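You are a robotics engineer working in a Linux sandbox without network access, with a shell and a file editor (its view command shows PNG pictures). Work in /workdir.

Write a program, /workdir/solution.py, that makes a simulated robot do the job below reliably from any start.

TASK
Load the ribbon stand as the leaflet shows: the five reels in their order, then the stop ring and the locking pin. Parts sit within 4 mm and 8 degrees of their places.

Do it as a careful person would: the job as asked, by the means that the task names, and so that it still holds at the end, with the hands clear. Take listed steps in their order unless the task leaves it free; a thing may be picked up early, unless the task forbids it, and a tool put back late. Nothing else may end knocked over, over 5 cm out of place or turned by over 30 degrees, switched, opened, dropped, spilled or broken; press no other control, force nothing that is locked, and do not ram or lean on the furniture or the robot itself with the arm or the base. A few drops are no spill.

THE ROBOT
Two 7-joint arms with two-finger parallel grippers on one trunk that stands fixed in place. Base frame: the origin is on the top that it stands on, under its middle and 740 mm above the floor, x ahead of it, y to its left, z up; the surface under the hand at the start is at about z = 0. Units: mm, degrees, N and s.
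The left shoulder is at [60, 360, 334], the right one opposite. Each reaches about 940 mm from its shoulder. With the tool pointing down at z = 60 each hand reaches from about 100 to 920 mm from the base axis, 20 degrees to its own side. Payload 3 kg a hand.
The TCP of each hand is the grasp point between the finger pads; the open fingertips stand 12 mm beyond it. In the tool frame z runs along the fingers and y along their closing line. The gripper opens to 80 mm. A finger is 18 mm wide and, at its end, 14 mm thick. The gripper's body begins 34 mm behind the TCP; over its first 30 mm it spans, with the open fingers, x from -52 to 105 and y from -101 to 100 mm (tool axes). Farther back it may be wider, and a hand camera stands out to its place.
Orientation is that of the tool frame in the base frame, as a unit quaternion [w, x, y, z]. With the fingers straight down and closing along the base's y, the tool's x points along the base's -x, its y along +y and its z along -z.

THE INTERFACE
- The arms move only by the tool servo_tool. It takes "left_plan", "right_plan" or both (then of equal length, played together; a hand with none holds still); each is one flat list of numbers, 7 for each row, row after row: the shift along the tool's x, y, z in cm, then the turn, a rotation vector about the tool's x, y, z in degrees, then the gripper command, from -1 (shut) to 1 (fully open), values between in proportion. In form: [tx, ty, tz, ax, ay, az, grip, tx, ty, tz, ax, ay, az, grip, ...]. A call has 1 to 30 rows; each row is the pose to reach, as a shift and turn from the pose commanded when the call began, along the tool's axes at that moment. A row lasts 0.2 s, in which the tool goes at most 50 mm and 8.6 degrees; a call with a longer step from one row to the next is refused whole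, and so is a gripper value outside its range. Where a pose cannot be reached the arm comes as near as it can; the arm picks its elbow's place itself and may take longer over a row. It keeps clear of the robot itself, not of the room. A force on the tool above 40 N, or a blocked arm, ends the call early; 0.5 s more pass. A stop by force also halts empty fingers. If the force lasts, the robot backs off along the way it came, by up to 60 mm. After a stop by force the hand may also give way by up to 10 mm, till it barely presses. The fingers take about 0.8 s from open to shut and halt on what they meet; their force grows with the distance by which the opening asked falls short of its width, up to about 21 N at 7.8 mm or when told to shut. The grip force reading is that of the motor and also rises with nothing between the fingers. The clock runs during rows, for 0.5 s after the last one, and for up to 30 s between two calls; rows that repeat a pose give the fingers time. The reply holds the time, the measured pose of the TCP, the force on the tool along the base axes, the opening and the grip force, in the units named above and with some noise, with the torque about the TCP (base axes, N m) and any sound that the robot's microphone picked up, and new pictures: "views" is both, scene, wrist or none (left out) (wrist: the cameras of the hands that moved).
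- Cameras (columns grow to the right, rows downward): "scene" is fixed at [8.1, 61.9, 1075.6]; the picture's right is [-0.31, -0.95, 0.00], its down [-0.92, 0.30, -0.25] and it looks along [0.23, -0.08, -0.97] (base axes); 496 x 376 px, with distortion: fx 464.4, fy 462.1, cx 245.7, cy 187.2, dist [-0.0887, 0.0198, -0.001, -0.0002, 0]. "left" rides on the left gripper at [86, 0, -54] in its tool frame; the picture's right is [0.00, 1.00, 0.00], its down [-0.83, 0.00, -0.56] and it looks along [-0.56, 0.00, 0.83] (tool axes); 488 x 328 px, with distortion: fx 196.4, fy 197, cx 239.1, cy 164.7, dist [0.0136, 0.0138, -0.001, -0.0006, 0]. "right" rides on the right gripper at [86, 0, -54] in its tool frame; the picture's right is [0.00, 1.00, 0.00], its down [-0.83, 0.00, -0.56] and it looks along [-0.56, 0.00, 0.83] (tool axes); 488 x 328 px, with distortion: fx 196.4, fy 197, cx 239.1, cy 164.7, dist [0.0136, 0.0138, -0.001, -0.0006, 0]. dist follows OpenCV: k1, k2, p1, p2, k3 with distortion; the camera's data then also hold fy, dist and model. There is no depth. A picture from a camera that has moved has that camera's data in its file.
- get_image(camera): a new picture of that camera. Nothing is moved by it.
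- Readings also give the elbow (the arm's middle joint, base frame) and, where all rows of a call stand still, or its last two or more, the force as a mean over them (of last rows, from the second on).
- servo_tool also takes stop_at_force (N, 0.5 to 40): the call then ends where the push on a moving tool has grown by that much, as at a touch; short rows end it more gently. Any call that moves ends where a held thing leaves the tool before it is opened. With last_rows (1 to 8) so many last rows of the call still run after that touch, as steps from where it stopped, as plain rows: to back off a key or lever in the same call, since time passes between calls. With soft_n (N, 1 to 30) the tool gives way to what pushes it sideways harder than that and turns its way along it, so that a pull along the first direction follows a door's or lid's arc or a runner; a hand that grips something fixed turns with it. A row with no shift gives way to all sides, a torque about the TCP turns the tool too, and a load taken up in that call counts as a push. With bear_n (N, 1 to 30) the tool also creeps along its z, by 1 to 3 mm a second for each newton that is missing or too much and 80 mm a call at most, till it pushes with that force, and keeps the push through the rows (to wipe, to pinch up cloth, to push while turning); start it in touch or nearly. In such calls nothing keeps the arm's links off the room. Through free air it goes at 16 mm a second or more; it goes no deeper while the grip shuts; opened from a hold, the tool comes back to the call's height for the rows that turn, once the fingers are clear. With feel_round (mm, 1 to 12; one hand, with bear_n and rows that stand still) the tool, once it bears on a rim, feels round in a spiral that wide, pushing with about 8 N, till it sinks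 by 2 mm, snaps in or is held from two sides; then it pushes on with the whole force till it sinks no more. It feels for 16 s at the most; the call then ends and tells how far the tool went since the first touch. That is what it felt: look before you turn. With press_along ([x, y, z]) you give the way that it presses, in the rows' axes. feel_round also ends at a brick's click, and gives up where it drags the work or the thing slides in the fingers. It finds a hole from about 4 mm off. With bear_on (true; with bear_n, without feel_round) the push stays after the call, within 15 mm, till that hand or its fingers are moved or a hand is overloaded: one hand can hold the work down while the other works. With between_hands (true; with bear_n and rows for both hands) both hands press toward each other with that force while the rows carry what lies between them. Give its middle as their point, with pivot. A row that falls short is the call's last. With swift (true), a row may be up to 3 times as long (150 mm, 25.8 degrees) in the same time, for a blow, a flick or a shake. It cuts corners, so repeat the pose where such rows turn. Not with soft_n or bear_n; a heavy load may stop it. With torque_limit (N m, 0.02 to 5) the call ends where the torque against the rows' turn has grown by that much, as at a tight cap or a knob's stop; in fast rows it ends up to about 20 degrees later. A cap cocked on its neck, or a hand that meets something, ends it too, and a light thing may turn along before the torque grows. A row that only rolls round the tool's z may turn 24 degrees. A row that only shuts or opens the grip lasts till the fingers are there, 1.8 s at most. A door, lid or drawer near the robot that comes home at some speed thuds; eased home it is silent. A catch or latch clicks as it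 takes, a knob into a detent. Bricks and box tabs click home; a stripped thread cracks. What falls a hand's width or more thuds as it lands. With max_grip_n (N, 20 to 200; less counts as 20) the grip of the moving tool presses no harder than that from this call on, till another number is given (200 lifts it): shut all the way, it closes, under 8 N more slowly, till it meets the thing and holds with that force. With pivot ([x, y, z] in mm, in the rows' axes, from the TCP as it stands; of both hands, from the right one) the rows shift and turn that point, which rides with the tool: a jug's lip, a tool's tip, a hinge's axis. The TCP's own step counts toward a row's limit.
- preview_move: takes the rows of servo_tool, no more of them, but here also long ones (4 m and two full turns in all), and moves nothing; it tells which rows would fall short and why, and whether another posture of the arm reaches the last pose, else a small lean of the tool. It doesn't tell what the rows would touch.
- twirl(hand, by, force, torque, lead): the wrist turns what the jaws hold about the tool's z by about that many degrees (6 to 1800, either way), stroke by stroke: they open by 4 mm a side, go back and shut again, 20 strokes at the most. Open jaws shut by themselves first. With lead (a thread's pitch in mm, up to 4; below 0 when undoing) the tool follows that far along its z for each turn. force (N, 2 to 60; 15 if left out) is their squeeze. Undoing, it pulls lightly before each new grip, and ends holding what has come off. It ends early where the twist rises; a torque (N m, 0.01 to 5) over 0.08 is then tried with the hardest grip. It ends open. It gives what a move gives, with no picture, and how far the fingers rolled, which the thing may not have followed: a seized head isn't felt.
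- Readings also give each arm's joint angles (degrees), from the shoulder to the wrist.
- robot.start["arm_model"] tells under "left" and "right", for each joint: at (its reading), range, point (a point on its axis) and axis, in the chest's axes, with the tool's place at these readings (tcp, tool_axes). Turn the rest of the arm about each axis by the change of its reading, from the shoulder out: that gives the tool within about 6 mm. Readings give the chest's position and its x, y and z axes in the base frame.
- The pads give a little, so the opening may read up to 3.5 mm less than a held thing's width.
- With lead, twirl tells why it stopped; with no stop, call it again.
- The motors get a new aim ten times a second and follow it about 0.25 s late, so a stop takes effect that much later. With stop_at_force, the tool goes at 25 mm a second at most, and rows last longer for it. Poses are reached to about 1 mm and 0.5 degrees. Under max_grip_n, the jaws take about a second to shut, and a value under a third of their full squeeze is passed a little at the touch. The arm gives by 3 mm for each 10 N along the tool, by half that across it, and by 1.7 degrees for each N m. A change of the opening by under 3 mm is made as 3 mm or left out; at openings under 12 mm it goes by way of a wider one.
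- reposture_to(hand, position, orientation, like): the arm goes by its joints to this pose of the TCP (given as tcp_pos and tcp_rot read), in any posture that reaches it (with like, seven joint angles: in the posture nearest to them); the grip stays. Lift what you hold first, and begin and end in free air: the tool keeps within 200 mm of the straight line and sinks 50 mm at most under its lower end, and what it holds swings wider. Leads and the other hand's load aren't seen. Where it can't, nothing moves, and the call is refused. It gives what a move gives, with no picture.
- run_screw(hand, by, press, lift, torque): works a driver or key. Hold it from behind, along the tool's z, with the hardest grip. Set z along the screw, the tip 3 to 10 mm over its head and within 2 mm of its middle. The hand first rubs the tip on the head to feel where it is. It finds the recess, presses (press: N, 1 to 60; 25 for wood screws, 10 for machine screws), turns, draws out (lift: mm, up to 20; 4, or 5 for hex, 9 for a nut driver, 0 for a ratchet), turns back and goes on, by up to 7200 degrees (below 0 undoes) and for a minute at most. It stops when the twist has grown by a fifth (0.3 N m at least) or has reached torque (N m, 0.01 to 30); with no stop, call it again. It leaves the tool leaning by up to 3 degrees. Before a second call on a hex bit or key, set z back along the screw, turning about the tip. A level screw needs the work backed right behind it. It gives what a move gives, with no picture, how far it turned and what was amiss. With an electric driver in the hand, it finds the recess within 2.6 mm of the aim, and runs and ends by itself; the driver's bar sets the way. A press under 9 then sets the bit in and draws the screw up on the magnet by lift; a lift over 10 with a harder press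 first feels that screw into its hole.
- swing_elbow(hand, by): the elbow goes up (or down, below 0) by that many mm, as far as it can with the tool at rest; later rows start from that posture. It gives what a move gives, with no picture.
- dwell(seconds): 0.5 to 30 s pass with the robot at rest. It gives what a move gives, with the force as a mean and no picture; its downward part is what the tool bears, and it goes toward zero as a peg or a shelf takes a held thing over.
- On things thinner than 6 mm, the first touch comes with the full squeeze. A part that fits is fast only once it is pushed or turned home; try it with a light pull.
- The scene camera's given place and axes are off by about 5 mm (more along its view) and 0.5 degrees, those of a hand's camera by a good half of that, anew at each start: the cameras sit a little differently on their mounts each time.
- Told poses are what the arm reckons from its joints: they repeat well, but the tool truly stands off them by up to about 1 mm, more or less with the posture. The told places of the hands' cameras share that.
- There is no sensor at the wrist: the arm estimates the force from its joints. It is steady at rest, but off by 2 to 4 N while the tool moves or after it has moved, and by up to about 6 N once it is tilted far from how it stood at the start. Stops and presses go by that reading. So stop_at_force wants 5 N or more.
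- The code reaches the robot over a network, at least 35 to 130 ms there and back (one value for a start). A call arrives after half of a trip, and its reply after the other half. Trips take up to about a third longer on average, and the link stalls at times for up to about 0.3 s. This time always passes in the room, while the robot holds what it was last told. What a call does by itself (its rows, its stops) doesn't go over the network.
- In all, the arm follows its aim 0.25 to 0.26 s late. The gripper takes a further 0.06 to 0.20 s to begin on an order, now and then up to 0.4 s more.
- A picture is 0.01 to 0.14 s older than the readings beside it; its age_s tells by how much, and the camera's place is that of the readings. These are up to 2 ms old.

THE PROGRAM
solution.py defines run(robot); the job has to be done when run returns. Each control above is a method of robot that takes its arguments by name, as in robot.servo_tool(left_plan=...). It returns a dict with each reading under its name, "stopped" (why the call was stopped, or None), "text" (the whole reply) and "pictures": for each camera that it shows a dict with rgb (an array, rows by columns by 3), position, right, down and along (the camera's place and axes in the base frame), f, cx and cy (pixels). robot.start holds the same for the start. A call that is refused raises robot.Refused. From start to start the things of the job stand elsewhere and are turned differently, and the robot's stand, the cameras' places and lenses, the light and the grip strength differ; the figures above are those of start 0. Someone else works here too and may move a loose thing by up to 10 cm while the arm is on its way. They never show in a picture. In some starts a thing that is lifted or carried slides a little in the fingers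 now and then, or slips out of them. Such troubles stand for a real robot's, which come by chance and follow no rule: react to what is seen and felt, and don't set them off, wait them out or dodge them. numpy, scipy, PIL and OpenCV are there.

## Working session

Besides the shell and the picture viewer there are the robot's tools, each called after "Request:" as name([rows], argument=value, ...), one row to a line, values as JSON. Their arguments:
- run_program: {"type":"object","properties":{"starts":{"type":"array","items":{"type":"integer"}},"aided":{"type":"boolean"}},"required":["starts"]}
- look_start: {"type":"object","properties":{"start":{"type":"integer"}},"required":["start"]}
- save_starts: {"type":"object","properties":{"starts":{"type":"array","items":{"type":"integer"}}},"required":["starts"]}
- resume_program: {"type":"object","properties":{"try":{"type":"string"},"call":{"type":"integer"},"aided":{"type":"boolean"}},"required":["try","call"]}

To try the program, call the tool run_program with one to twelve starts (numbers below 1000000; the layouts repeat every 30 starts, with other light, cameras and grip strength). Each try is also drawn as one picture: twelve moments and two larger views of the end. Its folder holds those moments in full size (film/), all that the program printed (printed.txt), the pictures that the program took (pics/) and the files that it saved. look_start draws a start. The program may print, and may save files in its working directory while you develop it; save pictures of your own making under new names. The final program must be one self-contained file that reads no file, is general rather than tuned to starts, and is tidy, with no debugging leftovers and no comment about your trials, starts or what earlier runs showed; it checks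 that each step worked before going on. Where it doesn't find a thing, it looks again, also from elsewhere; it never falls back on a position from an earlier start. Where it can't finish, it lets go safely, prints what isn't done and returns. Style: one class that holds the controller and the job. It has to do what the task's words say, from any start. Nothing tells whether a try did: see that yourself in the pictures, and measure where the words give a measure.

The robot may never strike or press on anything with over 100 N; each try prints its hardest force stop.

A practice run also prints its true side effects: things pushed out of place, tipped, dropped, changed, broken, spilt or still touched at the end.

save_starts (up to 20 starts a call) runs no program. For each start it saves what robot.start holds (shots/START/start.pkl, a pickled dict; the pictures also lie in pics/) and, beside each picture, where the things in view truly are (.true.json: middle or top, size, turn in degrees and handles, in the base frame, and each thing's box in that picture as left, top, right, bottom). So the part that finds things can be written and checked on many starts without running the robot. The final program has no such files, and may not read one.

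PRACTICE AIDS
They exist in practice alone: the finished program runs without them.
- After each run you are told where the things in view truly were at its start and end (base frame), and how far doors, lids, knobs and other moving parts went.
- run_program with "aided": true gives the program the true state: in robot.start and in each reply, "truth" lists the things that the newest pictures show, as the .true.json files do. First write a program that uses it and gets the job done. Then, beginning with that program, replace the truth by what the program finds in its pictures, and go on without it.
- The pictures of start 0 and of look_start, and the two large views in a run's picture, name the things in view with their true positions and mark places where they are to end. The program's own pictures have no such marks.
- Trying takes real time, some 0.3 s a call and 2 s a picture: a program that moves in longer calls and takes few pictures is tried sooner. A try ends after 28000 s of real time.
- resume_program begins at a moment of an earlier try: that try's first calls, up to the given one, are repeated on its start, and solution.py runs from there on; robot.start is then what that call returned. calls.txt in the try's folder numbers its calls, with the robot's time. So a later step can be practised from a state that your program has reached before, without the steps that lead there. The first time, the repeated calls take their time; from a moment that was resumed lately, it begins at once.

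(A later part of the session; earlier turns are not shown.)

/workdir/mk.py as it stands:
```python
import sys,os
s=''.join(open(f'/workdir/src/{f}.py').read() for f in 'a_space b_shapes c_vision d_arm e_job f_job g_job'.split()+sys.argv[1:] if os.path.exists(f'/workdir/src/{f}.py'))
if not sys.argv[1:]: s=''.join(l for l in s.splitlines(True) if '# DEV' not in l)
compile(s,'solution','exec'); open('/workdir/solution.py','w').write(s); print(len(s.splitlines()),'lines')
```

```bash
cd /workdir && cat src/f_job.py src/g_job.py
```

```text
    # ------------------------------------------------------------ looking

    def look(self):
        """A view from the working hand; what it holds is found anew in it."""
        picture = self.robot.get_image(camera=self.hand)["pictures"][self.hand]
        view = make_view(picture, self.cameras[self.hand], self.width())
        if self.load:
            part = self.load.part
            slides = [shift(x, 0, z) for x in (0, 6, -6, 12, -12) for z in (0, 6, 12, 18, 24, -6)]
            pose = self.locate(part, [view], HELD, view.tool @ slides @ self.load.frame)
            if pose is None:
                self.command(self.robot.dwell, seconds=1.0)     # empty fingers close meanwhile
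                raise RuntimeError(f"the {part.name} is not seen well in the fingers")
            self.load.frame = inv(view.tool) @ pose
            view.fingers += placed(pose, part.solids)
        return view

    def riders(self, item):
        return [part for part in self.parts if part.on_rod and item is self.stand]

    def put(self, item, pose):
        """Note where a thing is; the stand takes what hangs on its rod along."""
        for part in self.riders(item):
            part.pose = pose @ inv(item.pose) @ part.pose
        item.pose = pose

    def slabs(self):
        """The boards and the stand's base."""
        return [placed(item.pose, item.solids[:1])[0] for item in self.boards + [self.stand]]

    def floor(self, points):
        """The height of the table or a slab under each point."""
        return np.max([2 * slab.half[2] * (distance([slab], points * [1, 1, 0] + [0, 0, 6]) < 0) for slab in self.slabs()], 0)

    def astray(self, part, poses):
        """How far each pose has a loose part off its floor, or sunk into a slab that it lies beside."""
        points, floor = carry(poses, part.centres[part.spots[:120]]), self.floor(poses[:, :3, 3])
        lowest = points[..., 2].min(1)
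        sunk = np.maximum(0, -distance(self.slabs(), points).min(1) - 2) * (floor == 0)
        return np.abs(lowest - np.clip(lowest, -1, floor + 1)) + sunk

    def may_lean(self, part, pose):
        """On its tip the pin can only stand straight; the other parts need something to lean on."""
        if part is self.pin:
            return pose[2, 0] > -0.8
        return distance(self.room(part)[1:], pose[:3, 3]) < part.radius + 15

    def sight(self, item, view, anywhere=False):
        """A view, its evidence for a thing, and how deep it sees; a wide search blanks out the known things."""
        known = self.fixed + self.bounds + self.solids(item, *self.riders(item))
        depths = depth_map(view, view.fingers + known)
        if anywhere:
            ground = placed(shift(z=0 if item.colour == PLY else 22), self.fixed[:1])
            depths[depth_map(view, known) < depth_map(view, ground) - 0.1] = 0
        return view, evidence(view, item), depths

    def locate(self, item, views, play, seeds=None):
        """Fit a thing to the views, from seed poses or from anywhere; None if they don't bear the fit out."""
        anywhere = seeds is None
        sights = [self.sight(item, view, anywhere) for view in views]

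        def worth(poses, count):
            agree, area = agreement(item, poses, sights, count)
            return agree - area * self.astray(item, poses) / 10 if play is LOOSE else agree

        if anywhere:
            seeds = seeds_in(item, sights, (5, 50) if item.is_part else (0, 0), self.chance)
        if len(seeds) < 1 + anywhere:
            return None
        spread = np.where(np.array(play) > 1.5, play, 0)
        if anywhere:
            starts = [climb(some @ rest, worth, 3 * spread, 10, self.chance)
                      for rest in RESTS[:1 + item.is_part] for some in (seeds[::2], seeds[1::2])]
        else:
            starts = [seeds[0], climb(np.array(seeds), worth, spread, 7, self.chance)]
        resting = [settled(item, start, self.floor(start[:3, 3])) for start in starts if play is LOOSE]
        free = [(start, play) for start in starts if play is not LOOSE or self.may_lean(item, start)]
        leaning = not anywhere and 0.17 < abs(seeds[0][2, 0]) < 0.94
        trials = free + resting if leaning else resting + free      # the earlier ones are preferred
        riders = self.riders(item)
        others = self.fixed + self.solids(item, *riders)
        riding = [solid for part in riders for solid in placed(inv(item.pose) @ part.pose, part.solids)]
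        reaches = (8, 5, 3, 2, 1.5, 1.2) if anywhere and play is FURNITURE else (4, 3, 2, 1.5, 1.2)
        fits = [fit_edges(item, start, views, others + placed(start, riding), leeway, reaches) for start, leeway in trials]
        poses, shares = map(np.array, zip(*fits))
        agree = agreement(item, poses, sights)[0]
        unexplained = np.maximum(0, 0.93 - agree / max(1, agree.max())) * item.is_part
        best = np.argmax(shares - np.linspace(0, 0.1, len(fits)) - 2.5 * unexplained)
        pose, share = poses[best], shares[best]
        (ag,), (ar,) = agreement(item, pose[None], sights); self.last = (share, ag / max(ar, 1), ar, [round(float(f[1]), 2) for f in fits]+agree.round().tolist())   # DEV
        if share < 0.42 or not borne_out(item, pose, sights):
            return None
        return shift(z=max(0, -carry(pose, item.centres)[:, 2].min())) @ pose if play is LOOSE else pose

    def search(self, item, views):
        """Look for a thing round about where it was last seen, in the way that suits it."""
        if not item.is_part:
            steps = self.chance.uniform(-1, 1, (300, 6)) * [110, 110, 0, 0, 0, 25] * np.linspace(0, 1, 300)[:, None] ** 0.5
            return self.locate(item, views, FURNITURE, grounded(item.pose) @ nudge(steps))
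        if not item.on_rod:
            return self.locate(item, views, LOOSE, [levelled(item.pose)])
        seeds = [self.seat(item) @ shift(-short) for short in np.arange(0, self.depth(item) - item.width / 2, 2.0)]
        return self.locate(item, views, LEANING if item is self.pin else SLIDING, seeds)

    def reconsider(self, part, pose, view):
        """Search a near view afresh; the result replaces the pose where it explains clearly more of the same spot."""
        fresh = self.locate(part, [view], LOOSE)
        if pose is None or fresh is None:
            return fresh if pose is None else pose
        old, new = agreement(part, np.array([pose, fresh]), [self.sight(part, view)])[0]
        return fresh if new > 1.15 * old and norm((fresh - pose)[:3, 3]) < 25 else pose

    def track(self, item, views):
        """Fit a thing anew; if it is not about where it was thought to be, the plan for it is void."""
        before, pose = item.pose, self.search(item, views)
        if pose is None or not borne_out(item, pose, [self.sight(item, views[-1])]):
            pose = self.search(item, views[-1:])
        if item.is_part and not item.on_rod and (pose is None or len(views) == 1):
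            pose = self.reconsider(item, pose, views[-1])
        if pose is None:
            self.stale = True
            raise RuntimeError(f"the {item.name} is not seen where it was")
        self.put(item, pose)
        change = step_between(before, aimed(shift(*(pose - before)[:3, 3]) @ before, pose[:3, 0]))
        if norm(change[:3]) > 15 or norm(change[3:]) > 12:
            raise RuntimeError(f"the {item.name} has moved")

    def mind_neighbours(self, part, view):
        """Before the hand goes down to a part, make sure of the bigger things round it."""
        for item in self.boards + [self.leaflet]:
            if 0 < distance(placed(shift(z=part.pose[2, 3] - 8) @ item.pose, item.solids), part.pose[:3, 3]) < 60:
                pose = self.locate(item, self.overview + [view], FURNITURE, [item.pose])
                item.pose = item.pose if pose is None else grounded(pose)
        shown = agreement(self.stand, self.stand.pose[None], [self.sight(self.stand, view)])[1][0]
        if shown > 5000 and self.setbacks < 2:
            pose = self.locate(self.stand, [view], FURNITURE, [self.stand.pose])
            if pose is None or norm((pose - self.stand.pose)[:3, 3]) > 20:
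                self.stale = True
                raise RuntimeError("the stand is not seen where it was")

    def overlook(self, hand, viewpoints):
        """Views of the table from high above."""
        views = []
        for x, y, yaw in viewpoints:
            _, joints = self.posture_for(hand, [shift(x, y, 380) @ turn("z", 180 + yaw) @ turn("y", -28) @ DOWN])
            if joints is not None:
                self.travel(hand, joints)
                if not self.load and self.width() < 75:
                    self.set_fingers(80.0)
                views.append(self.look())
        camera = self.cameras[hand]
        if views and camera.place is camera.told:
            calibrate(camera, views, self.width())
            views = [make_view(view.picture, camera, self.width()) for view in views]
        return views

    def survey(self):
        """Look over the table, each time from other places, and find everything anew."""
        viewpoints = next(self.viewpoints)
        hands = [self.hand] if self.load else sorted(HANDS, key=lambda hand: hand != self.hand)
        views = [view for hand in hands for view in self.overlook(hand, viewpoints[hand])]
        if not views:
            raise RuntimeError("the table could not be looked over")
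        self.take_stock(views)

    def take_stock(self, views):
        if not self.overview:
            right, left, ahead = table_ends(views)
            self.bounds = [box((ahead, -2000, 0), (2000, 2000, 2000)), box((-2000, left, 0), (2000, 2000, 2000)),
                           box((-2000, -2000, 0), (2000, right, 2000))]
        for item in [self.leaflet] + self.boards + [self.stand]:
            pose = self.search(item, views) if self.overview else None
            if pose is None and (item is self.stand or not self.overview):
                pose = self.locate(item, views, FURNITURE)
                if pose is None:
                    raise RuntimeError(f"the {item.name} was not found")
            if pose is not None:
                self.put(item, grounded(pose))
        if not self.overview:
            order = reel_order(views, self.leaflet.pose)
            self.parts[:len(order)] = sorted(self.parts[:len(order)], key=lambda part: order.index(part.colour))
        self.overview = views
        waiting = [part for part in self.parts if not part.home]
        for part in waiting[1:] if self.load else waiting:
            for on_rod in (part.on_rod, not part.on_rod) if part is waiting[0] else (False,):
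                part.on_rod = on_rod
                part.pose = self.search(part, views) if on_rod else self.locate(part, views, LOOSE)
                if part.pose is not None:
                    break
                part.on_rod = False
        self.stale = False

    # ------------------------------------------------------------ handling

    def close_in(self, part, plan):
        """Bring the open hand by sight to its grip on a part; returns the part's frame in the tool."""
        planned, views = part.pose, []
        self.travel(plan.hand, plan.joints)
        self.set_fingers(plan.opening)
        for stage in (1, 2, 2):
            views.append(self.look())
            self.track(part, views)
            if stage == 1:
                self.mind_neighbours(part, views[0])
            pose = aimed(shift(*(part.pose - planned)[:3, 3]) @ planned, part.pose[:3, 0])
            change = pose @ inv(planned)
            opening, tool = self.make_room(part, change @ plan.grip.tool, plan.grip.span, margin=1.0)
            if tool is None:
                raise RuntimeError(f"there is no room for the fingers round the {part.name}")
            if opening < self.openings[self.hand]:
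                self.set_fingers(opening)
            self.move(self.approach(tool)[stage], TOUCH + 2)
            self.way_out = self.approach(tool)[1]
        return inv(self.tool()) @ change @ plan.grip.frame

    def drag(self, part, plan):
        """Draw a part along with the fingertips, and see where it comes to rest."""
        self.close_in(part, plan)
        if not self.glide(shift(z=-12) @ self.tool(), TOUCH, stride=1):
            raise RuntimeError(f"the fingertips did not meet the {part.name}")
        if part is not self.pin:
            self.glide(shift(z=-1.5) @ self.tool())
        self.glide(plan.grip.pull @ self.tool(), TOUCH + 4, stride=2)
        self.way_out = self.approach(self.tool())[1]
        self.withdraw()
        before, part.pose = part.pose, self.locate(part, [self.look()], LOOSE)
        if part.pose is not None and norm((part.pose - before)[:3, 3]) < 8:
            raise RuntimeError(f"the {part.name} did not come along with the fingertips")

    def pick(self, part, plan):
        """Take a part and lift it."""
        frame = self.close_in(part, plan)
        opening = self.openings[self.hand]
        self.set_fingers(0.0)
        if abs(self.width() - plan.grip.span + 1) > 4:
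            self.set_fingers(opening)
            raise RuntimeError(f"the fingers did not close on the {part.name}")
        if abs(frame[1, 0]) < 0.3:
            frame = aimed(shift(y=-frame[1, 3]) @ frame, frame[:3, 0] * [1, 0, 1])
        self.load = Record(part=part, frame=frame, width=self.width(), setbacks=self.setbacks)
        self.way_out = LIFT @ self.way_out
        self.move(LIFT @ self.tool(), touch=15)
        self.withdraw()

    def release(self):
        """Let go of the load where it is and draw the hand back."""
        part, width = self.load.part, self.load.width
        part.pose, self.load = self.tool() @ self.load.frame, None
        self.way_out = self.tool() @ shift(z=-part.radius - 15)
        for slack in (3, 8):        # barely open, the fingers steady it while it settles
            self.set_fingers(width + slack)
        self.withdraw()

    def set_down(self, spots):
        """Put the load on one of the spots, or else on any free one."""
        part, held = self.load.part, self.load.frame
        plan = self.plan_set_down(self.hand, part, held, spots)
        as_held = self.tool() @ held
        as_held[:3, 3] = 0
        for attitude in self.rests(part) + [as_held]:
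            if plan.cost == np.inf:
                plan = self.plan_set_down(self.hand, part, held, [(0, spot) for spot in self.free_spots(part, attitude)])
        if plan.cost == np.inf:
            raise RuntimeError(f"there is no spot for the {part.name}")
        self.travel(self.hand, plan.joints)
        self.move(shift(z=30) @ plan.tool, touch=TOUCH + 2)
        self.glide(shift(z=-12) @ plan.tool, TOUCH, stride=1.5)
        self.release()

    def line_up(self, part, plan, gaps):
        """Bring the load by sight ever nearer to the start of its way in; returns the grip that it has."""
        self.travel(self.hand, plan.joints)
        planned, views = self.load.frame, []
        for gap in gaps:
            views.append(self.look())
            self.track(self.stand, views)
            slide = step_between(planned, self.load.frame)
            if norm(slide[:3]) > 5 or norm(slide[3:]) > 8:
                raise RuntimeError(f"the {part.name} has slid in the fingers")
            grip = plan.grip @ planned @ inv(self.load.frame)
            self.move(self.tool_for(part, grip, self.depth(part) + gap), TOUCH + 2)
            self.way_out = self.tool_for(part, grip, self.depth(part) + gaps[0])
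        return grip

    def hang(self, part, plan):
        """Slip the load onto the rod's end, and let go once the rod is felt to bear it."""
        grip = self.line_up(part, plan, (15, 4))
        self.glide(self.tool_for(part, grip, plan.end), min(12 + 3 * self.setbacks, 18), stride=2.5)
        if self.shortfall(part, self.tool() @ self.load.frame) > self.depth(part) - part.width / 2 - 8:
            raise RuntimeError(f"the {part.name} did not go onto the rod")
        if not self.glide(shift(z=-9) @ self.tool(), TOUCH, stride=1):
            raise RuntimeError(f"the rod does not bear the {part.name}")
        part.on_rod = True
        self.release()

    def insert_pin(self, plan):
        """Set the pin into its hole; a miss is made up mostly along the line of sight, where the camera sees worst."""
        pin, depth = self.pin, self.depth(self.pin)
        grip = self.line_up(pin, plan, (15, 7, 3))
        sightline = (self.tool() @ self.cameras[self.hand].place - self.seat(pin))[:2, 3]
        x, y = sightline / norm(sightline)
        for along, across in POKES:
            aside = shift(along * x - across * y, along * y + across * x)
            if along or across:
                self.move(aside @ self.tool_for(pin, grip, depth + 4))
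            met = self.glide(aside @ self.tool_for(pin, grip, -4), TOUCH, stride=1)
            if met and self.shortfall(pin, self.tool() @ self.load.frame) < depth / 2:
                pin.on_rod = True
                return self.release()
            self.move(shift(z=self.tool_for(pin, grip, depth + 4)[2, 3] - self.tool()[2, 3]) @ self.tool())
        raise RuntimeError("the pin did not go into its hole")

    def right_pin(self):
        """The pin has play in its hole and may lean to one side; closing fingers set it upright."""
        self.rightings += 1
        plan = self.plan_righting()
        if plan.cost == np.inf:
            raise RuntimeError("the leaning pin cannot be reached")
        self.travel(plan.hand, plan.joints)
        self.set_fingers(LOOSELY)
        views = []
        for short in (26, 0):
            views.append(self.look())
            self.track(self.stand, views)
            self.move(self.tool_for(self.pin, plan.grip, short), TOUCH + 2)
            self.way_out = self.tool_for(self.pin, plan.grip, 26)
        for opening in (SNUGLY, SNUGLY + 4, LOOSELY):
            self.set_fingers(opening)
        self.pin.pose = self.seat(self.pin)
        self.withdraw()

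    def push_home(self, part):
        """See whether a part on the rod is in its place; if it is not, bring it there with the fingertips."""
        plan = self.plan_push(part)
        if plan.cost == np.inf:
            raise RuntimeError(f"the {part.name} cannot be reached on the rod")
        self.travel(plan.hand, plan.joints)
        self.set_fingers(FORK)
        views = [self.look()]
        self.track(self.stand, views)
        self.track(part, views)
        short = self.shortfall(part, part.pose)
        if short < 2.5:
            if part is self.pin and abs((inv(self.seat(part)) @ part.pose)[1, 3]) > 1.6 and self.rightings < 4:
                return self.right_pin()
            self.stand = joined(self.stand, part, inv(self.stand.pose) @ self.seat(part))
            part.home, part.on_rod, part.pose = True, False, None
            return
        if part is self.pin:
            self.set_fingers(0.0)
        self.move(self.tool_for(part, plan.grip, short + 8), TOUCH + 2)
        if not self.glide(self.tool_for(part, plan.grip, 4), TOUCH + 2):
            self.glide(self.tool_for(part, plan.grip, -3), TOUCH, stride=1)
        part.pose = self.tool() @ inv(plan.grip)
        self.way_out = self.tool_for(part, plan.grip, self.shortfall(part, part.pose) + 8)
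        self.withdraw()

    def fetch(self, part):
        """Take a part so that it can go onto the stand; one that lies awkwardly is first moved to a better spot."""
        plan = self.plan_fetch(part, {})
        spots = [spot for spot in self.good_spots(part) if spot[0] < plan.cost - 3] if plan.cost > 10 else []
        detour = self.plan_shift(part, spots) if spots else Record(cost=np.inf)
        hemmed_in = min(plan.cost, detour.cost) > 12 + 2 * self.setbacks
        drag = self.plan_drag(part) if hemmed_in else Record(cost=np.inf)
        if drag.cost < detour.cost:
            self.drag(part, drag)
        elif detour.cost < np.inf:
            self.pick(part, detour)
            self.set_down(spots)
        elif plan.cost < np.inf:
            self.pick(part, plan)
        else:
            self.stale = True
            raise RuntimeError(f"no grip can bring the {part.name} to the stand")

    def mount(self, part):
        """Put the load on the stand; if that can't be done as it is held, put it down to be taken anew."""
        plan = self.plan_mount(self.hand, part, self.load.frame)
        by_the_tips = norm(self.load.frame[:3, 3]) > 14
        if plan.cost == np.inf or by_the_tips or self.setbacks > self.load.setbacks + 3:
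            self.set_down(self.good_spots(part))
        elif part is self.pin:
            self.insert_pin(plan)
        else:
            self.hang(part, plan)

    # ------------------------------------------------------------ the job

    def advance(self):
        """Take the next step with the first part that is not in its place."""
        part = next(part for part in self.parts if not part.home)
        self.withdraw()
        if self.stale:
            self.survey()
        elif self.load:
            self.mount(part)
        elif part.pose is None:
            self.stale = True
            raise RuntimeError(f"the {part.name} was not found")
        elif part.on_rod:
            self.push_home(part)
        else:
            self.fetch(part)
        if part.home:
            self.setbacks = 0

    def park_both(self):
        for self.hand in HANDS:
            self.move(raised(self.tool(), 400))
        for self.hand in HANDS:
            self.travel(self.hand, PARKED)

    def work(self):
        self.park_both()
        for _ in range(120):
            if all(part.home for part in self.parts):
                return
            try:
                self.advance()
            except self.troubles as trouble:
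                self.setbacks += 1
                print(f"Setback: {trouble}.")
                if self.setbacks > 12:
                    return

    def clear_away(self):
        """Put down whatever is still held, and take the hand away."""
        self.withdraw()
        if self.load:
            self.set_down([])
        self.travel(self.hand, PARKED)

    def run(self):
        for stage in (self.work, self.clear_away):
            try:
                stage()
            except self.troubles as trouble:
                print(f"Stopped: {trouble}.")
        missing = [part.name for part in self.parts if not part.home]
        print("Not in place: " + ", ".join(missing) + "." if missing else "The stand is loaded.")


def run(robot):
    Loader(robot).run()
```

```bash
cd /workdir && python3 mk.py && grep -n -i -E "dev|truth|debug|open\(|pickle" solution.py | head; cp solution.py final_v3.py; rm -rf src_v3; cp -r src src_v3; python3 -m pyflakes solution.py 2>/dev/null | head
```

```text
1557 lines
```

Request:
run_program(starts=[260,261,262,263,264,265,266,267,268,269])

```text
start 260: the program ran to its end; ended at 548 s after 306 calls; force stops 0; side effects: none; picture: runs/070_start260/film.png
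truly, at the start (base frame, mm): ribbon stand middle [264.0, -88.0, 59.0], turned 22.0 degrees; red ribbon reel middle [425.0, -349.0, 39.0], turned -173.0 degrees; gold ribbon reel middle [329.0, 118.0, 39.0], turned 171.0 degrees; green ribbon reel middle [330.0, -270.0, 39.0], turned -173.0 degrees; pink ribbon reel middle [432.0, 192.0, 39.0], turned 171.0 degrees; blue ribbon reel middle [257.0, -370.0, 39.0], turned -173.0 degrees; stop ring middle [245.0, 131.0, 30.0], turned 171.0 degrees; locking pin middle [494.0, 87.0, 10.0], turned -114.0 degrees; stand leaflet middle [615.0, -80.0, 133.0], turned -90.0 degrees; parts board middle [342.0, 166.0, 8.0], turned -99.0 degrees
truly, at the end (base frame, mm): ribbon stand middle [264.0, -88.0, 59.0], turned 22.0 degrees; red ribbon reel middle [206.0, -112.0, 95.0], turned 112.0 degrees; gold ribbon reel middle [228.0, -103.0, 95.0], turned -68.0 degrees; green ribbon reel middle [249.0, -94.0, 95.0], turned 112.0 degrees; pink ribbon reel middle [270.0, -85.0, 95.0], turned 112.0 degrees; blue ribbon reel middle [292.0, -77.0, 95.0], turned 112.0 degrees; stop ring middle [309.0, -70.0, 95.0], turned -68.0 degrees; locking pin middle [323.0, -64.0, 114.0], turned 179.0 degrees
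Setback: the hand met something on its way.
Setback: the hand met something on its way.
The stand is loaded.

start 261: the program ran to its end; ended at 491 s after 283 calls; force stops 0; side effects: none; picture: runs/070_start261/film.png
truly, at the start (base frame, mm): ribbon stand middle [342.0, -34.0, 59.0], turned 42.0 degrees; red ribbon reel middle [429.0, -319.0, 39.0], turned -173.0 degrees; gold ribbon reel middle [339.0, 162.0, 39.0], turned -177.0 degrees; green ribbon reel middle [334.0, -239.0, 39.0], turned -173.0 degrees; pink ribbon reel middle [424.0, 257.0, 39.0], turned -177.0 degrees; blue ribbon reel middle [260.0, -339.0, 39.0], turned -173.0 degrees; stop ring middle [254.0, 157.0, 30.0], turned -177.0 degrees; locking pin middle [489.0, 250.0, 10.0], turned 180.0 degrees; stand leaflet middle [609.0, -30.0, 133.0], turned -89.0 degrees; parts board middle [341.0, 212.0, 8.0], turned -87.0 degrees
truly, at the end (base frame, mm): ribbon stand middle [342.0, -34.0, 59.0], turned 42.0 degrees; red ribbon reel middle [296.0, -76.0, 95.0], turned 132.0 degrees; gold ribbon reel middle [313.0, -60.0, 95.0], turned -48.0 degrees; green ribbon reel middle [330.0, -45.0, 95.0], turned 132.0 degrees; pink ribbon reel middle [347.0, -29.0, 95.0], turned -48.0 degrees; blue ribbon reel middle [364.0, -14.0, 95.0], turned -48.0 degrees; stop ring middle [379.0, -1.0, 95.0], turned -48.0 degrees; locking pin middle [390.0, 9.0, 114.0], turned -48.0 degrees
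The stand is loaded.

start 262: the program ran to its end; ended at 557 s after 311 calls; force stops 0; side effects: none; picture: runs/070_start262/film.png
truly, at the start (base frame, mm): ribbon stand middle [249.0, -21.0, 59.0], turned -10.0 degrees; red ribbon reel middle [392.0, -330.0, 39.0], turned 179.0 degrees; gold ribbon reel middle [277.0, 169.0, 39.0], turned -174.0 degrees; green ribbon reel middle [308.0, -239.0, 39.0], turned 179.0 degrees; pink ribbon reel middle [357.0, 268.0, 39.0], turned -174.0 degrees; blue ribbon reel middle [222.0, -329.0, 39.0], turned 179.0 degrees; stop ring middle [192.0, 160.0, 30.0], turned -174.0 degrees; locking pin middle [284.0, 30.0, 16.0], turned -30.0 degrees; stand leaflet middle [565.0, -30.0, 133.0], turned -90.0 degrees; parts board middle [277.0, 219.0, 8.0], turned -84.0 degrees
truly, at the end (base frame, mm): ribbon stand middle [249.0, -21.0, 59.0], turned -10.0 degrees; red ribbon reel middle [188.0, -11.0, 95.0], turned 80.0 degrees; gold ribbon reel middle [210.0, -15.0, 95.0], turned -100.0 degrees; green ribbon reel middle [233.0, -19.0, 95.0], turned -99.0 degrees; pink ribbon reel middle [256.0, -22.0, 95.0], turned -100.0 degrees; blue ribbon reel middle [278.0, -26.0, 95.0], turned 80.0 degrees; stop ring middle [297.0, -30.0, 95.0], turned -100.0 degrees; locking pin middle [312.0, -33.0, 114.0], turned 164.0 degrees
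Setback: the locking pin has moved.
The stand is loaded.

start 263: the program ran to its end; ended at 506 s after 301 calls; force stops 0; side effects: none; picture: runs/070_start263/film.png
truly, at the start (base frame, mm): ribbon stand middle [320.0, -82.0, 59.0], turned 16.0 degrees; red ribbon reel middle [425.0, -390.0, 39.0], turned 177.0 degrees; gold ribbon reel middle [319.0, 120.0, 39.0], turned 177.0 degrees; green ribbon reel middle [345.0, -296.0, 39.0], turned 177.0 degrees; pink ribbon reel middle [413.0, 206.0, 39.0], turned 177.0 degrees; blue ribbon reel middle [256.0, -381.0, 39.0], turned 177.0 degrees; stop ring middle [234.0, 124.0, 30.0], turned 177.0 degrees; locking pin middle [268.0, 212.0, 28.0], turned -93.0 degrees; stand leaflet middle [608.0, -97.0, 133.0], turned -91.0 degrees
truly, at the end (base frame, mm): ribbon stand middle [320.0, -82.0, 59.0], turned 16.0 degrees; red ribbon reel middle [261.0, -99.0, 95.0], turned 106.0 degrees; gold ribbon reel middle [283.0, -93.0, 95.0], turned -74.0 degrees; green ribbon reel middle [305.0, -86.0, 95.0], turned -74.0 degrees; pink ribbon reel middle [327.0, -80.0, 95.0], turned -74.0 degrees; blue ribbon reel middle [349.0, -73.0, 95.0], turned 106.0 degrees; stop ring middle [367.0, -68.0, 95.0], turned -74.0 degrees; locking pin middle [381.0, -64.0, 114.0], turned -120.0 degrees
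Setback: the gold reel slipped out of the fingers.
Setback: the gold reel has moved.
The stand is loaded.

start 264: the program ran to its end; ended at 449 s after 266 calls; force stops 0; side effects: none; picture: runs/070_start264/film.png
truly, at the start (base frame, mm): ribbon stand middle [291.0, -87.0, 59.0], turned -165.0 degrees; red ribbon reel middle [438.0, -378.0, 39.0], turned -176.0 degrees; gold ribbon reel middle [334.0, 109.0, 39.0], turned -168.0 degrees; green ribbon reel middle [348.0, -294.0, 39.0], turned -176.0 degrees; pink ribbon reel middle [403.0, 216.0, 39.0], turned -168.0 degrees; blue ribbon reel middle [268.0, -389.0, 39.0], turned -176.0 degrees; locking pin middle [317.0, 397.0, 10.0], turned 8.0 degrees; stand leaflet middle [615.0, -72.0, 133.0], turned -90.0 degrees; parts board middle [350.0, -339.0, 8.0], turned -86.0 degrees; parts board middle [328.0, 159.0, 8.0], turned -78.0 degrees
truly, at the end (base frame, mm): ribbon stand middle [291.0, -87.0, 59.0], turned -166.0 degrees; red ribbon reel middle [351.0, -71.0, 95.0], turned -76.0 degrees; gold ribbon reel middle [329.0, -77.0, 95.0], turned -76.0 degrees; green ribbon reel middle [306.0, -82.0, 95.0], turned -76.0 degrees; pink ribbon reel middle [284.0, -88.0, 95.0], turned -76.0 degrees; blue ribbon reel middle [261.0, -94.0, 95.0], turned -76.0 degrees; stop ring middle [242.0, -99.0, 95.0], turned -77.0 degrees; locking pin middle [229.0, -103.0, 114.0], turned 23.0 degrees
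The stand is loaded.

start 265: the program ran to its end; ended at 438 s after 260 calls; force stops 0; side effects: none; picture: runs/070_start265/film.png
truly, at the start (base frame, mm): ribbon stand middle [298.0, -79.0, 59.0], turned -110.0 degrees; red ribbon reel middle [442.0, -363.0, 39.0], turned -180.0 degrees; gold ribbon reel middle [329.0, 126.0, 39.0], turned 171.0 degrees; green ribbon reel middle [356.0, -273.0, 39.0], turned -180.0 degrees; pink ribbon reel middle [432.0, 202.0, 39.0], turned 171.0 degrees; blue ribbon reel middle [272.0, -364.0, 39.0], turned -180.0 degrees; stop ring middle [245.0, 139.0, 30.0], turned 171.0 degrees; locking pin middle [567.0, 309.0, 10.0], turned 133.0 degrees; stand leaflet middle [615.0, -80.0, 133.0], turned -90.0 degrees; parts board middle [342.0, 175.0, 8.0], turned -99.0 degrees
truly, at the end (base frame, mm): ribbon stand middle [299.0, -79.0, 59.0], turned -110.0 degrees; red ribbon reel middle [320.0, -21.0, 95.0], turned -19.0 degrees; gold ribbon reel middle [312.0, -42.0, 95.0], turned -20.0 degrees; green ribbon reel middle [304.0, -64.0, 95.0], turned -20.0 degrees; pink ribbon reel middle [296.0, -85.0, 95.0], turned -20.0 degrees; blue ribbon reel middle [288.0, -107.0, 95.0], turned -18.0 degrees; stop ring middle [282.0, -125.0, 95.0], turned -20.0 degrees; locking pin middle [277.0, -139.0, 114.0], turned -26.0 degrees
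The stand is loaded.

start 266: the program ran to its end; ended at 462 s after 269 calls; force stops 0; side effects: none; picture: runs/070_start266/film.png
truly, at the start (base frame, mm): ribbon stand middle [285.0, -69.0, 59.0], turned 7.0 degrees; red ribbon reel middle [438.0, -363.0, 39.0], turned 178.0 degrees; gold ribbon reel middle [318.0, 115.0, 39.0], turned 180.0 degrees; green ribbon reel middle [356.0, -270.0, 39.0], turned 178.0 degrees; pink ribbon reel middle [408.0, 204.0, 39.0], turned 180.0 degrees; blue ribbon reel middle [268.0, -357.0, 39.0], turned 178.0 degrees; stop ring middle [233.0, 115.0, 30.0], turned 180.0 degrees; locking pin middle [291.0, 410.0, 10.0], turned 175.0 degrees; stand leaflet middle [615.0, -80.0, 133.0], turned -90.0 degrees; parts board middle [323.0, 165.0, 8.0], turned -90.0 degrees; parts board middle [354.0, -315.0, 8.0], turned -92.0 degrees
truly, at the end (base frame, mm): ribbon stand middle [285.0, -70.0, 59.0], turned 7.0 degrees; red ribbon reel middle [224.0, -77.0, 95.0], turned -83.0 degrees; gold ribbon reel middle [247.0, -74.0, 95.0], turned -83.0 degrees; green ribbon reel middle [269.0, -72.0, 95.0], turned 97.0 degrees; pink ribbon reel middle [292.0, -69.0, 95.0], turned -83.0 degrees; blue ribbon reel middle [315.0, -66.0, 95.0], turned 97.0 degrees; stop ring middle [334.0, -64.0, 95.0], turned -83.0 degrees; locking pin middle [349.0, -63.0, 114.0], turned 98.0 degrees
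The stand is loaded.

start 267: the program ran to its end; ended at 549 s after 291 calls; force stops 0; side effects: none; picture: runs/070_start267/film.png
truly, at the start (base frame, mm): ribbon stand middle [197.0, -127.0, 59.0], turned 139.0 degrees; red ribbon reel middle [385.0, -407.0, 39.0], turned 179.0 degrees; gold ribbon reel middle [255.0, 64.0, 39.0], turned 175.0 degrees; green ribbon reel middle [302.0, -315.0, 39.0], turned 179.0 degrees; pink ribbon reel middle [352.0, 146.0, 39.0], turned 175.0 degrees; blue ribbon reel middle [215.0, -403.0, 39.0], turned 179.0 degrees; stop ring middle [170.0, 71.0, 30.0], turned 175.0 degrees; locking pin middle [508.0, 271.0, 10.0], turned 130.0 degrees; stand leaflet middle [562.0, -170.0, 133.0], turned -91.0 degrees; parts board middle [301.0, -360.0, 8.0], turned -91.0 degrees
truly, at the end (base frame, mm): ribbon stand middle [196.0, -127.0, 59.0], turned 139.0 degrees; red ribbon reel middle [243.0, -167.0, 95.0], turned 49.0 degrees; gold ribbon reel middle [226.0, -152.0, 95.0], turned -131.0 degrees; green ribbon reel middle [209.0, -137.0, 95.0], turned -131.0 degrees; pink ribbon reel middle [191.0, -122.0, 95.0], turned -131.0 degrees; blue ribbon reel middle [174.0, -107.0, 95.0], turned 49.0 degrees; stop ring middle [159.0, -95.0, 95.0], turned -131.0 degrees; locking pin middle [148.0, -85.0, 114.0], turned 123.0 degrees
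The stand is loaded.

start 268: the program ran to its end; ended at 550 s after 294 calls; force stops 0; side effects: none; picture: runs/070_start268/film.png
truly, at the start (base frame, mm): ribbon stand middle [328.0, -154.0, 59.0], turned -178.0 degrees; red ribbon reel middle [383.0, -411.0, 39.0], turned 177.0 degrees; gold ribbon reel middle [250.0, 44.0, 39.0], turned 170.0 degrees; green ribbon reel middle [304.0, -317.0, 39.0], turned 177.0 degrees; pink ribbon reel middle [354.0, 118.0, 39.0], turned 170.0 degrees; blue ribbon reel middle [214.0, -402.0, 39.0], turned 177.0 degrees; stop ring middle [166.0, 59.0, 30.0], turned 170.0 degrees; locking pin middle [211.0, 142.0, 28.0], turned -100.0 degrees; stand leaflet middle [565.0, -141.0, 133.0], turned -89.0 degrees; parts board middle [263.0, 93.0, 8.0], turned -100.0 degrees; parts board middle [301.0, -361.0, 8.0], turned -93.0 degrees
truly, at the end (base frame, mm): ribbon stand middle [327.0, -155.0, 59.0], turned -177.0 degrees; red ribbon reel middle [389.0, -152.0, 95.0], turned -87.0 degrees; gold ribbon reel middle [366.0, -153.0, 95.0], turned -87.0 degrees; green ribbon reel middle [343.0, -154.0, 95.0], turned -87.0 degrees; pink ribbon reel middle [320.0, -155.0, 95.0], turned -87.0 degrees; blue ribbon reel middle [297.0, -156.0, 95.0], turned 93.0 degrees; stop ring middle [278.0, -157.0, 95.0], turned -87.0 degrees; locking pin middle [264.0, -158.0, 114.0], turned 23.0 degrees
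Setback: the locking pin has moved.
Setback: the locking pin has moved.
The stand is loaded.

start 269: the program ran to its end; ended at 459 s after 268 calls; force stops 0; side effects: none; picture: runs/070_start269/film.png
truly, at the start (base frame, mm): ribbon stand middle [244.0, -60.0, 59.0], turned 160.0 degrees; red ribbon reel middle [428.0, -357.0, 39.0], turned 174.0 degrees; gold ribbon reel middle [322.0, 99.0, 39.0], turned -179.0 degrees; green ribbon reel middle [352.0, -259.0, 39.0], turned 174.0 degrees; pink ribbon reel middle [411.0, 191.0, 39.0], turned -179.0 degrees; blue ribbon reel middle [259.0, -341.0, 39.0], turned 174.0 degrees; stop ring middle [237.0, 98.0, 30.0], turned -179.0 degrees; locking pin middle [266.0, 188.0, 28.0], turned -89.0 degrees; stand leaflet middle [615.0, -80.0, 133.0], turned -90.0 degrees; parts board middle [348.0, -304.0, 8.0], turned -96.0 degrees; parts board middle [326.0, 149.0, 8.0], turned -89.0 degrees
truly, at the end (base frame, mm): ribbon stand middle [243.0, -61.0, 59.0], turned 161.0 degrees; red ribbon reel middle [302.0, -81.0, 95.0], turned -109.0 degrees; gold ribbon reel middle [280.0, -73.0, 95.0], turned -109.0 degrees; green ribbon reel middle [258.0, -66.0, 95.0], turned -109.0 degrees; pink ribbon reel middle [236.0, -58.0, 95.0], turned -109.0 degrees; blue ribbon reel middle [215.0, -51.0, 95.0], turned -109.0 degrees; stop ring middle [197.0, -45.0, 95.0], turned -109.0 degrees; locking pin middle [183.0, -40.0, 114.0], turned -50.0 degrees
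The stand is loaded.
```

```bash
cd /workdir && cat /tmp/meas2.py | head -60; cat /tmp/lean2.py; ls runs/070_start260 | head -20; python3 /tmp/lean2.py '/workdir/runs/070*'
```

```text
import numpy as np
D={
220:([230,-93,147],[[282,-127,95,-123],[263,-115,95,-123],[243,-102,95,-123],[224,-90,95,-123],[205,-77,95,-123],[189,-67,95,-123],[176,-58,114,None]]),
221:([284,-74,14],[[224,-90,95,-76],[246,-84,95,-75],[269,-78,95,104],[291,-72,95,-75],[313,-67,95,104],[332,-62,95,-76],[347,-58,114,None]]),
222:([359,-45,157],[[416,-69,95,-113],[395,-60,95,67],[374,-51,95,-113],[352,-43,95,67],[331,-34,95,-113],[314,-26,95,67],[300,-20,114,None]]),
223:([316,-68,-18],[[257,-49,95,-108],[279,-56,95,72],[301,-64,95,72],[322,-71,95,-108],[344,-78,95,72],[362,-84,95,70],[377,-89,114,None]]),
224:([369,-45,-174],[[430,-39,95,-84],[407,-41,95,-84],[385,-44,95,-84],[362,-46,95,-84],[339,-48,95,-84],[320,-50,95,-84],[305,-51,114,None]]),
225:([277,-45,145],[[328,-81,95,-125],[309,-68,95,55],[290,-54,95,55],[272,-41,95,55],[253,-28,95,-125],[237,-17,95,55],[226,-6,114,None]]),
226:([280,-78,-145],[[331,-43,95,-55],[312,-56,95,-55],[293,-69,95,-55],[274,-82,95,-55],[255,-95,95,-55],[240,-106,96,-55],[227,-115,114,None]]),
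227:([351,8,25],[[294,-18,95,115],[315,-9,95,-65],[336,1,95,115],[357,11,95,-65],[378,20,95,-65],[395,28,95,115],[409,34,114,None]]),
228:([365,-119,-96],[[372,-58,95,172],[369,-80,95,-6],[367,-103,95,-6],[365,-126,95,-7],[362,-149,95,174],[360,-168,95,-6],[358,-183,114,None]]),
229:([257,-137,152],[[311,-166,95,-118],[291,-155,95,62],[271,-144,95,-118],[251,-133,95,-118],[230,-122,95,62],[214,-113,95,-118],[200,-106,114,None]]),
}
for s,(st,ps) in D.items():
    a=np.radians(st[2]); u=np.array([np.cos(a),np.sin(a)]); v=np.array([-u[1],u[0]])
    al=[(np.array(p[:2])-st[:2])@u for p in ps]; la=[(np.array(p[:2])-st[:2])@v for p in ps]
    an=[((p[3]-st[2])%180-90) for p in ps[:6]]
    print(s,'along',np.round(al,1),'max side %.1f'%max(map(abs,la)),'max yaw',max(map(abs,an)))
import sys,glob,json,re,os
sys.path.insert(0,'/workdir')
import numpy as np
from PIL import Image
import solution as S
from solution import shift,turn,inv,Record
def load(f):
    p=json.load(open(f[:-3]+'json')); p['rgb']=np.array(Image.open(f).convert('RGB')); return p
def stand_of(l):
    for f in glob.glob(f'/workdir/shots/{l}/pics/*.true.json'):
        for t in json.load(open(f))['things']:
            if t['name']=='ribbon stand': return t['centre'][:2]+[t['yaw']]
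stand=S.ribbon_stand(); stand.pose=np.eye(4); x=S.POST_FACE
for part in [S.reel(n) for n in S.REELS]+[S.stop_ring()]:
    stand=S.joined(stand,part,shift(x+part.width/2,0,S.ROD_HEIGHT)@turn('z',180)); x+=part.width
pin=S.locking_pin(); L=S.ROD_RADIUS-3+S.PIN_SHOULDER+0.5
P=S.thing('pin',S.RED,[S.uncovered(pin,shift(-L),[S.box((500,500,500),(501,501,501))])],S.placed(shift(-L),pin.solids))
for d in sorted(glob.glob(sys.argv[1])):
    if not os.path.exists(d+'/printed.txt') or 'stand is loaded' not in open(d+'/printed.txt').read(): continue
    s=int(re.search(r'start(\d+)',d).group(1)); st=stand_of(s%30)
    fs=sorted(f for f in glob.glob(d+'/pics/*.png') if os.path.exists(f[:-3]+'json'))
    if st is None or not fs: print(d,'none'); continue
    p=load(fs[-1]); cam=Record(told=np.eye(4),place=np.eye(4),gains=np.ones(3,np.float32))
    v=S.make_view(p,cam,22); v.fingers=[]
    best=max((S.fit_edges(stand,shift(st[0]+dx,st[1]+dy,dz)@turn('z',st[2]),[v],[],(4,4,4,.7,.7,1.5),(6,4,3,2,1.5,1.2)) for dx,dy,dz in [(0,0,0),(3,0,0),(-3,0,0),(0,3,0),(0,-3,0),(0,0,2),(0,0,-2)]),key=lambda r:r[1])
    sp=best[0]; hole=sp@shift(S.CROSS_HOLE,0,S.ROD_HEIGHT+3)
    fits=[S.fit_edges(P,hole@turn('y',90)@turn('y',a)@turn('z',b),[v],S.placed(sp,stand.solids),(0.7,.3,.3,0,10,10),(5,4,3,2,1.5,1.2)) for a in(-5,0,5) for b in(-5,0,5)]
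    pp,sh=max(fits,key=lambda r:r[1]); ax=-(inv(sp)@pp)[:3,0]
    print(os.path.basename(d),'%.2f %.2f along %.1f side %.1f total %.1f'%(best[1],sh,*np.degrees(np.arcsin(ax[:2])),np.degrees(np.arccos(ax[2]))),flush=True)
calls.txt
film
film.png
pics
printed.txt
solution.py
070_start260 0.82 0.61 along -3.2 side -1.1 total 3.4
070_start261 0.78 0.97 along 0.0 side -0.1 total 0.1
070_start262 0.84 0.97 along -1.1 side -0.7 total 1.3
070_start263 0.80 1.00 along 0.2 side -0.3 total 0.4
070_start264 0.73 0.86 along 1.6 side 0.3 total 1.7
070_start265 0.77 0.96 along -0.3 side 0.9 total 0.9
070_start266 0.76 0.91 along -1.0 side -1.1 total 1.4
070_start267 0.75 0.91 along 0.3 side 0.4 total 0.5
070_start268 0.82 0.98 along -1.6 side 0.0 total 1.6
070_start269 0.72 0.95 along -0.6 side -0.3 total 0.7
```

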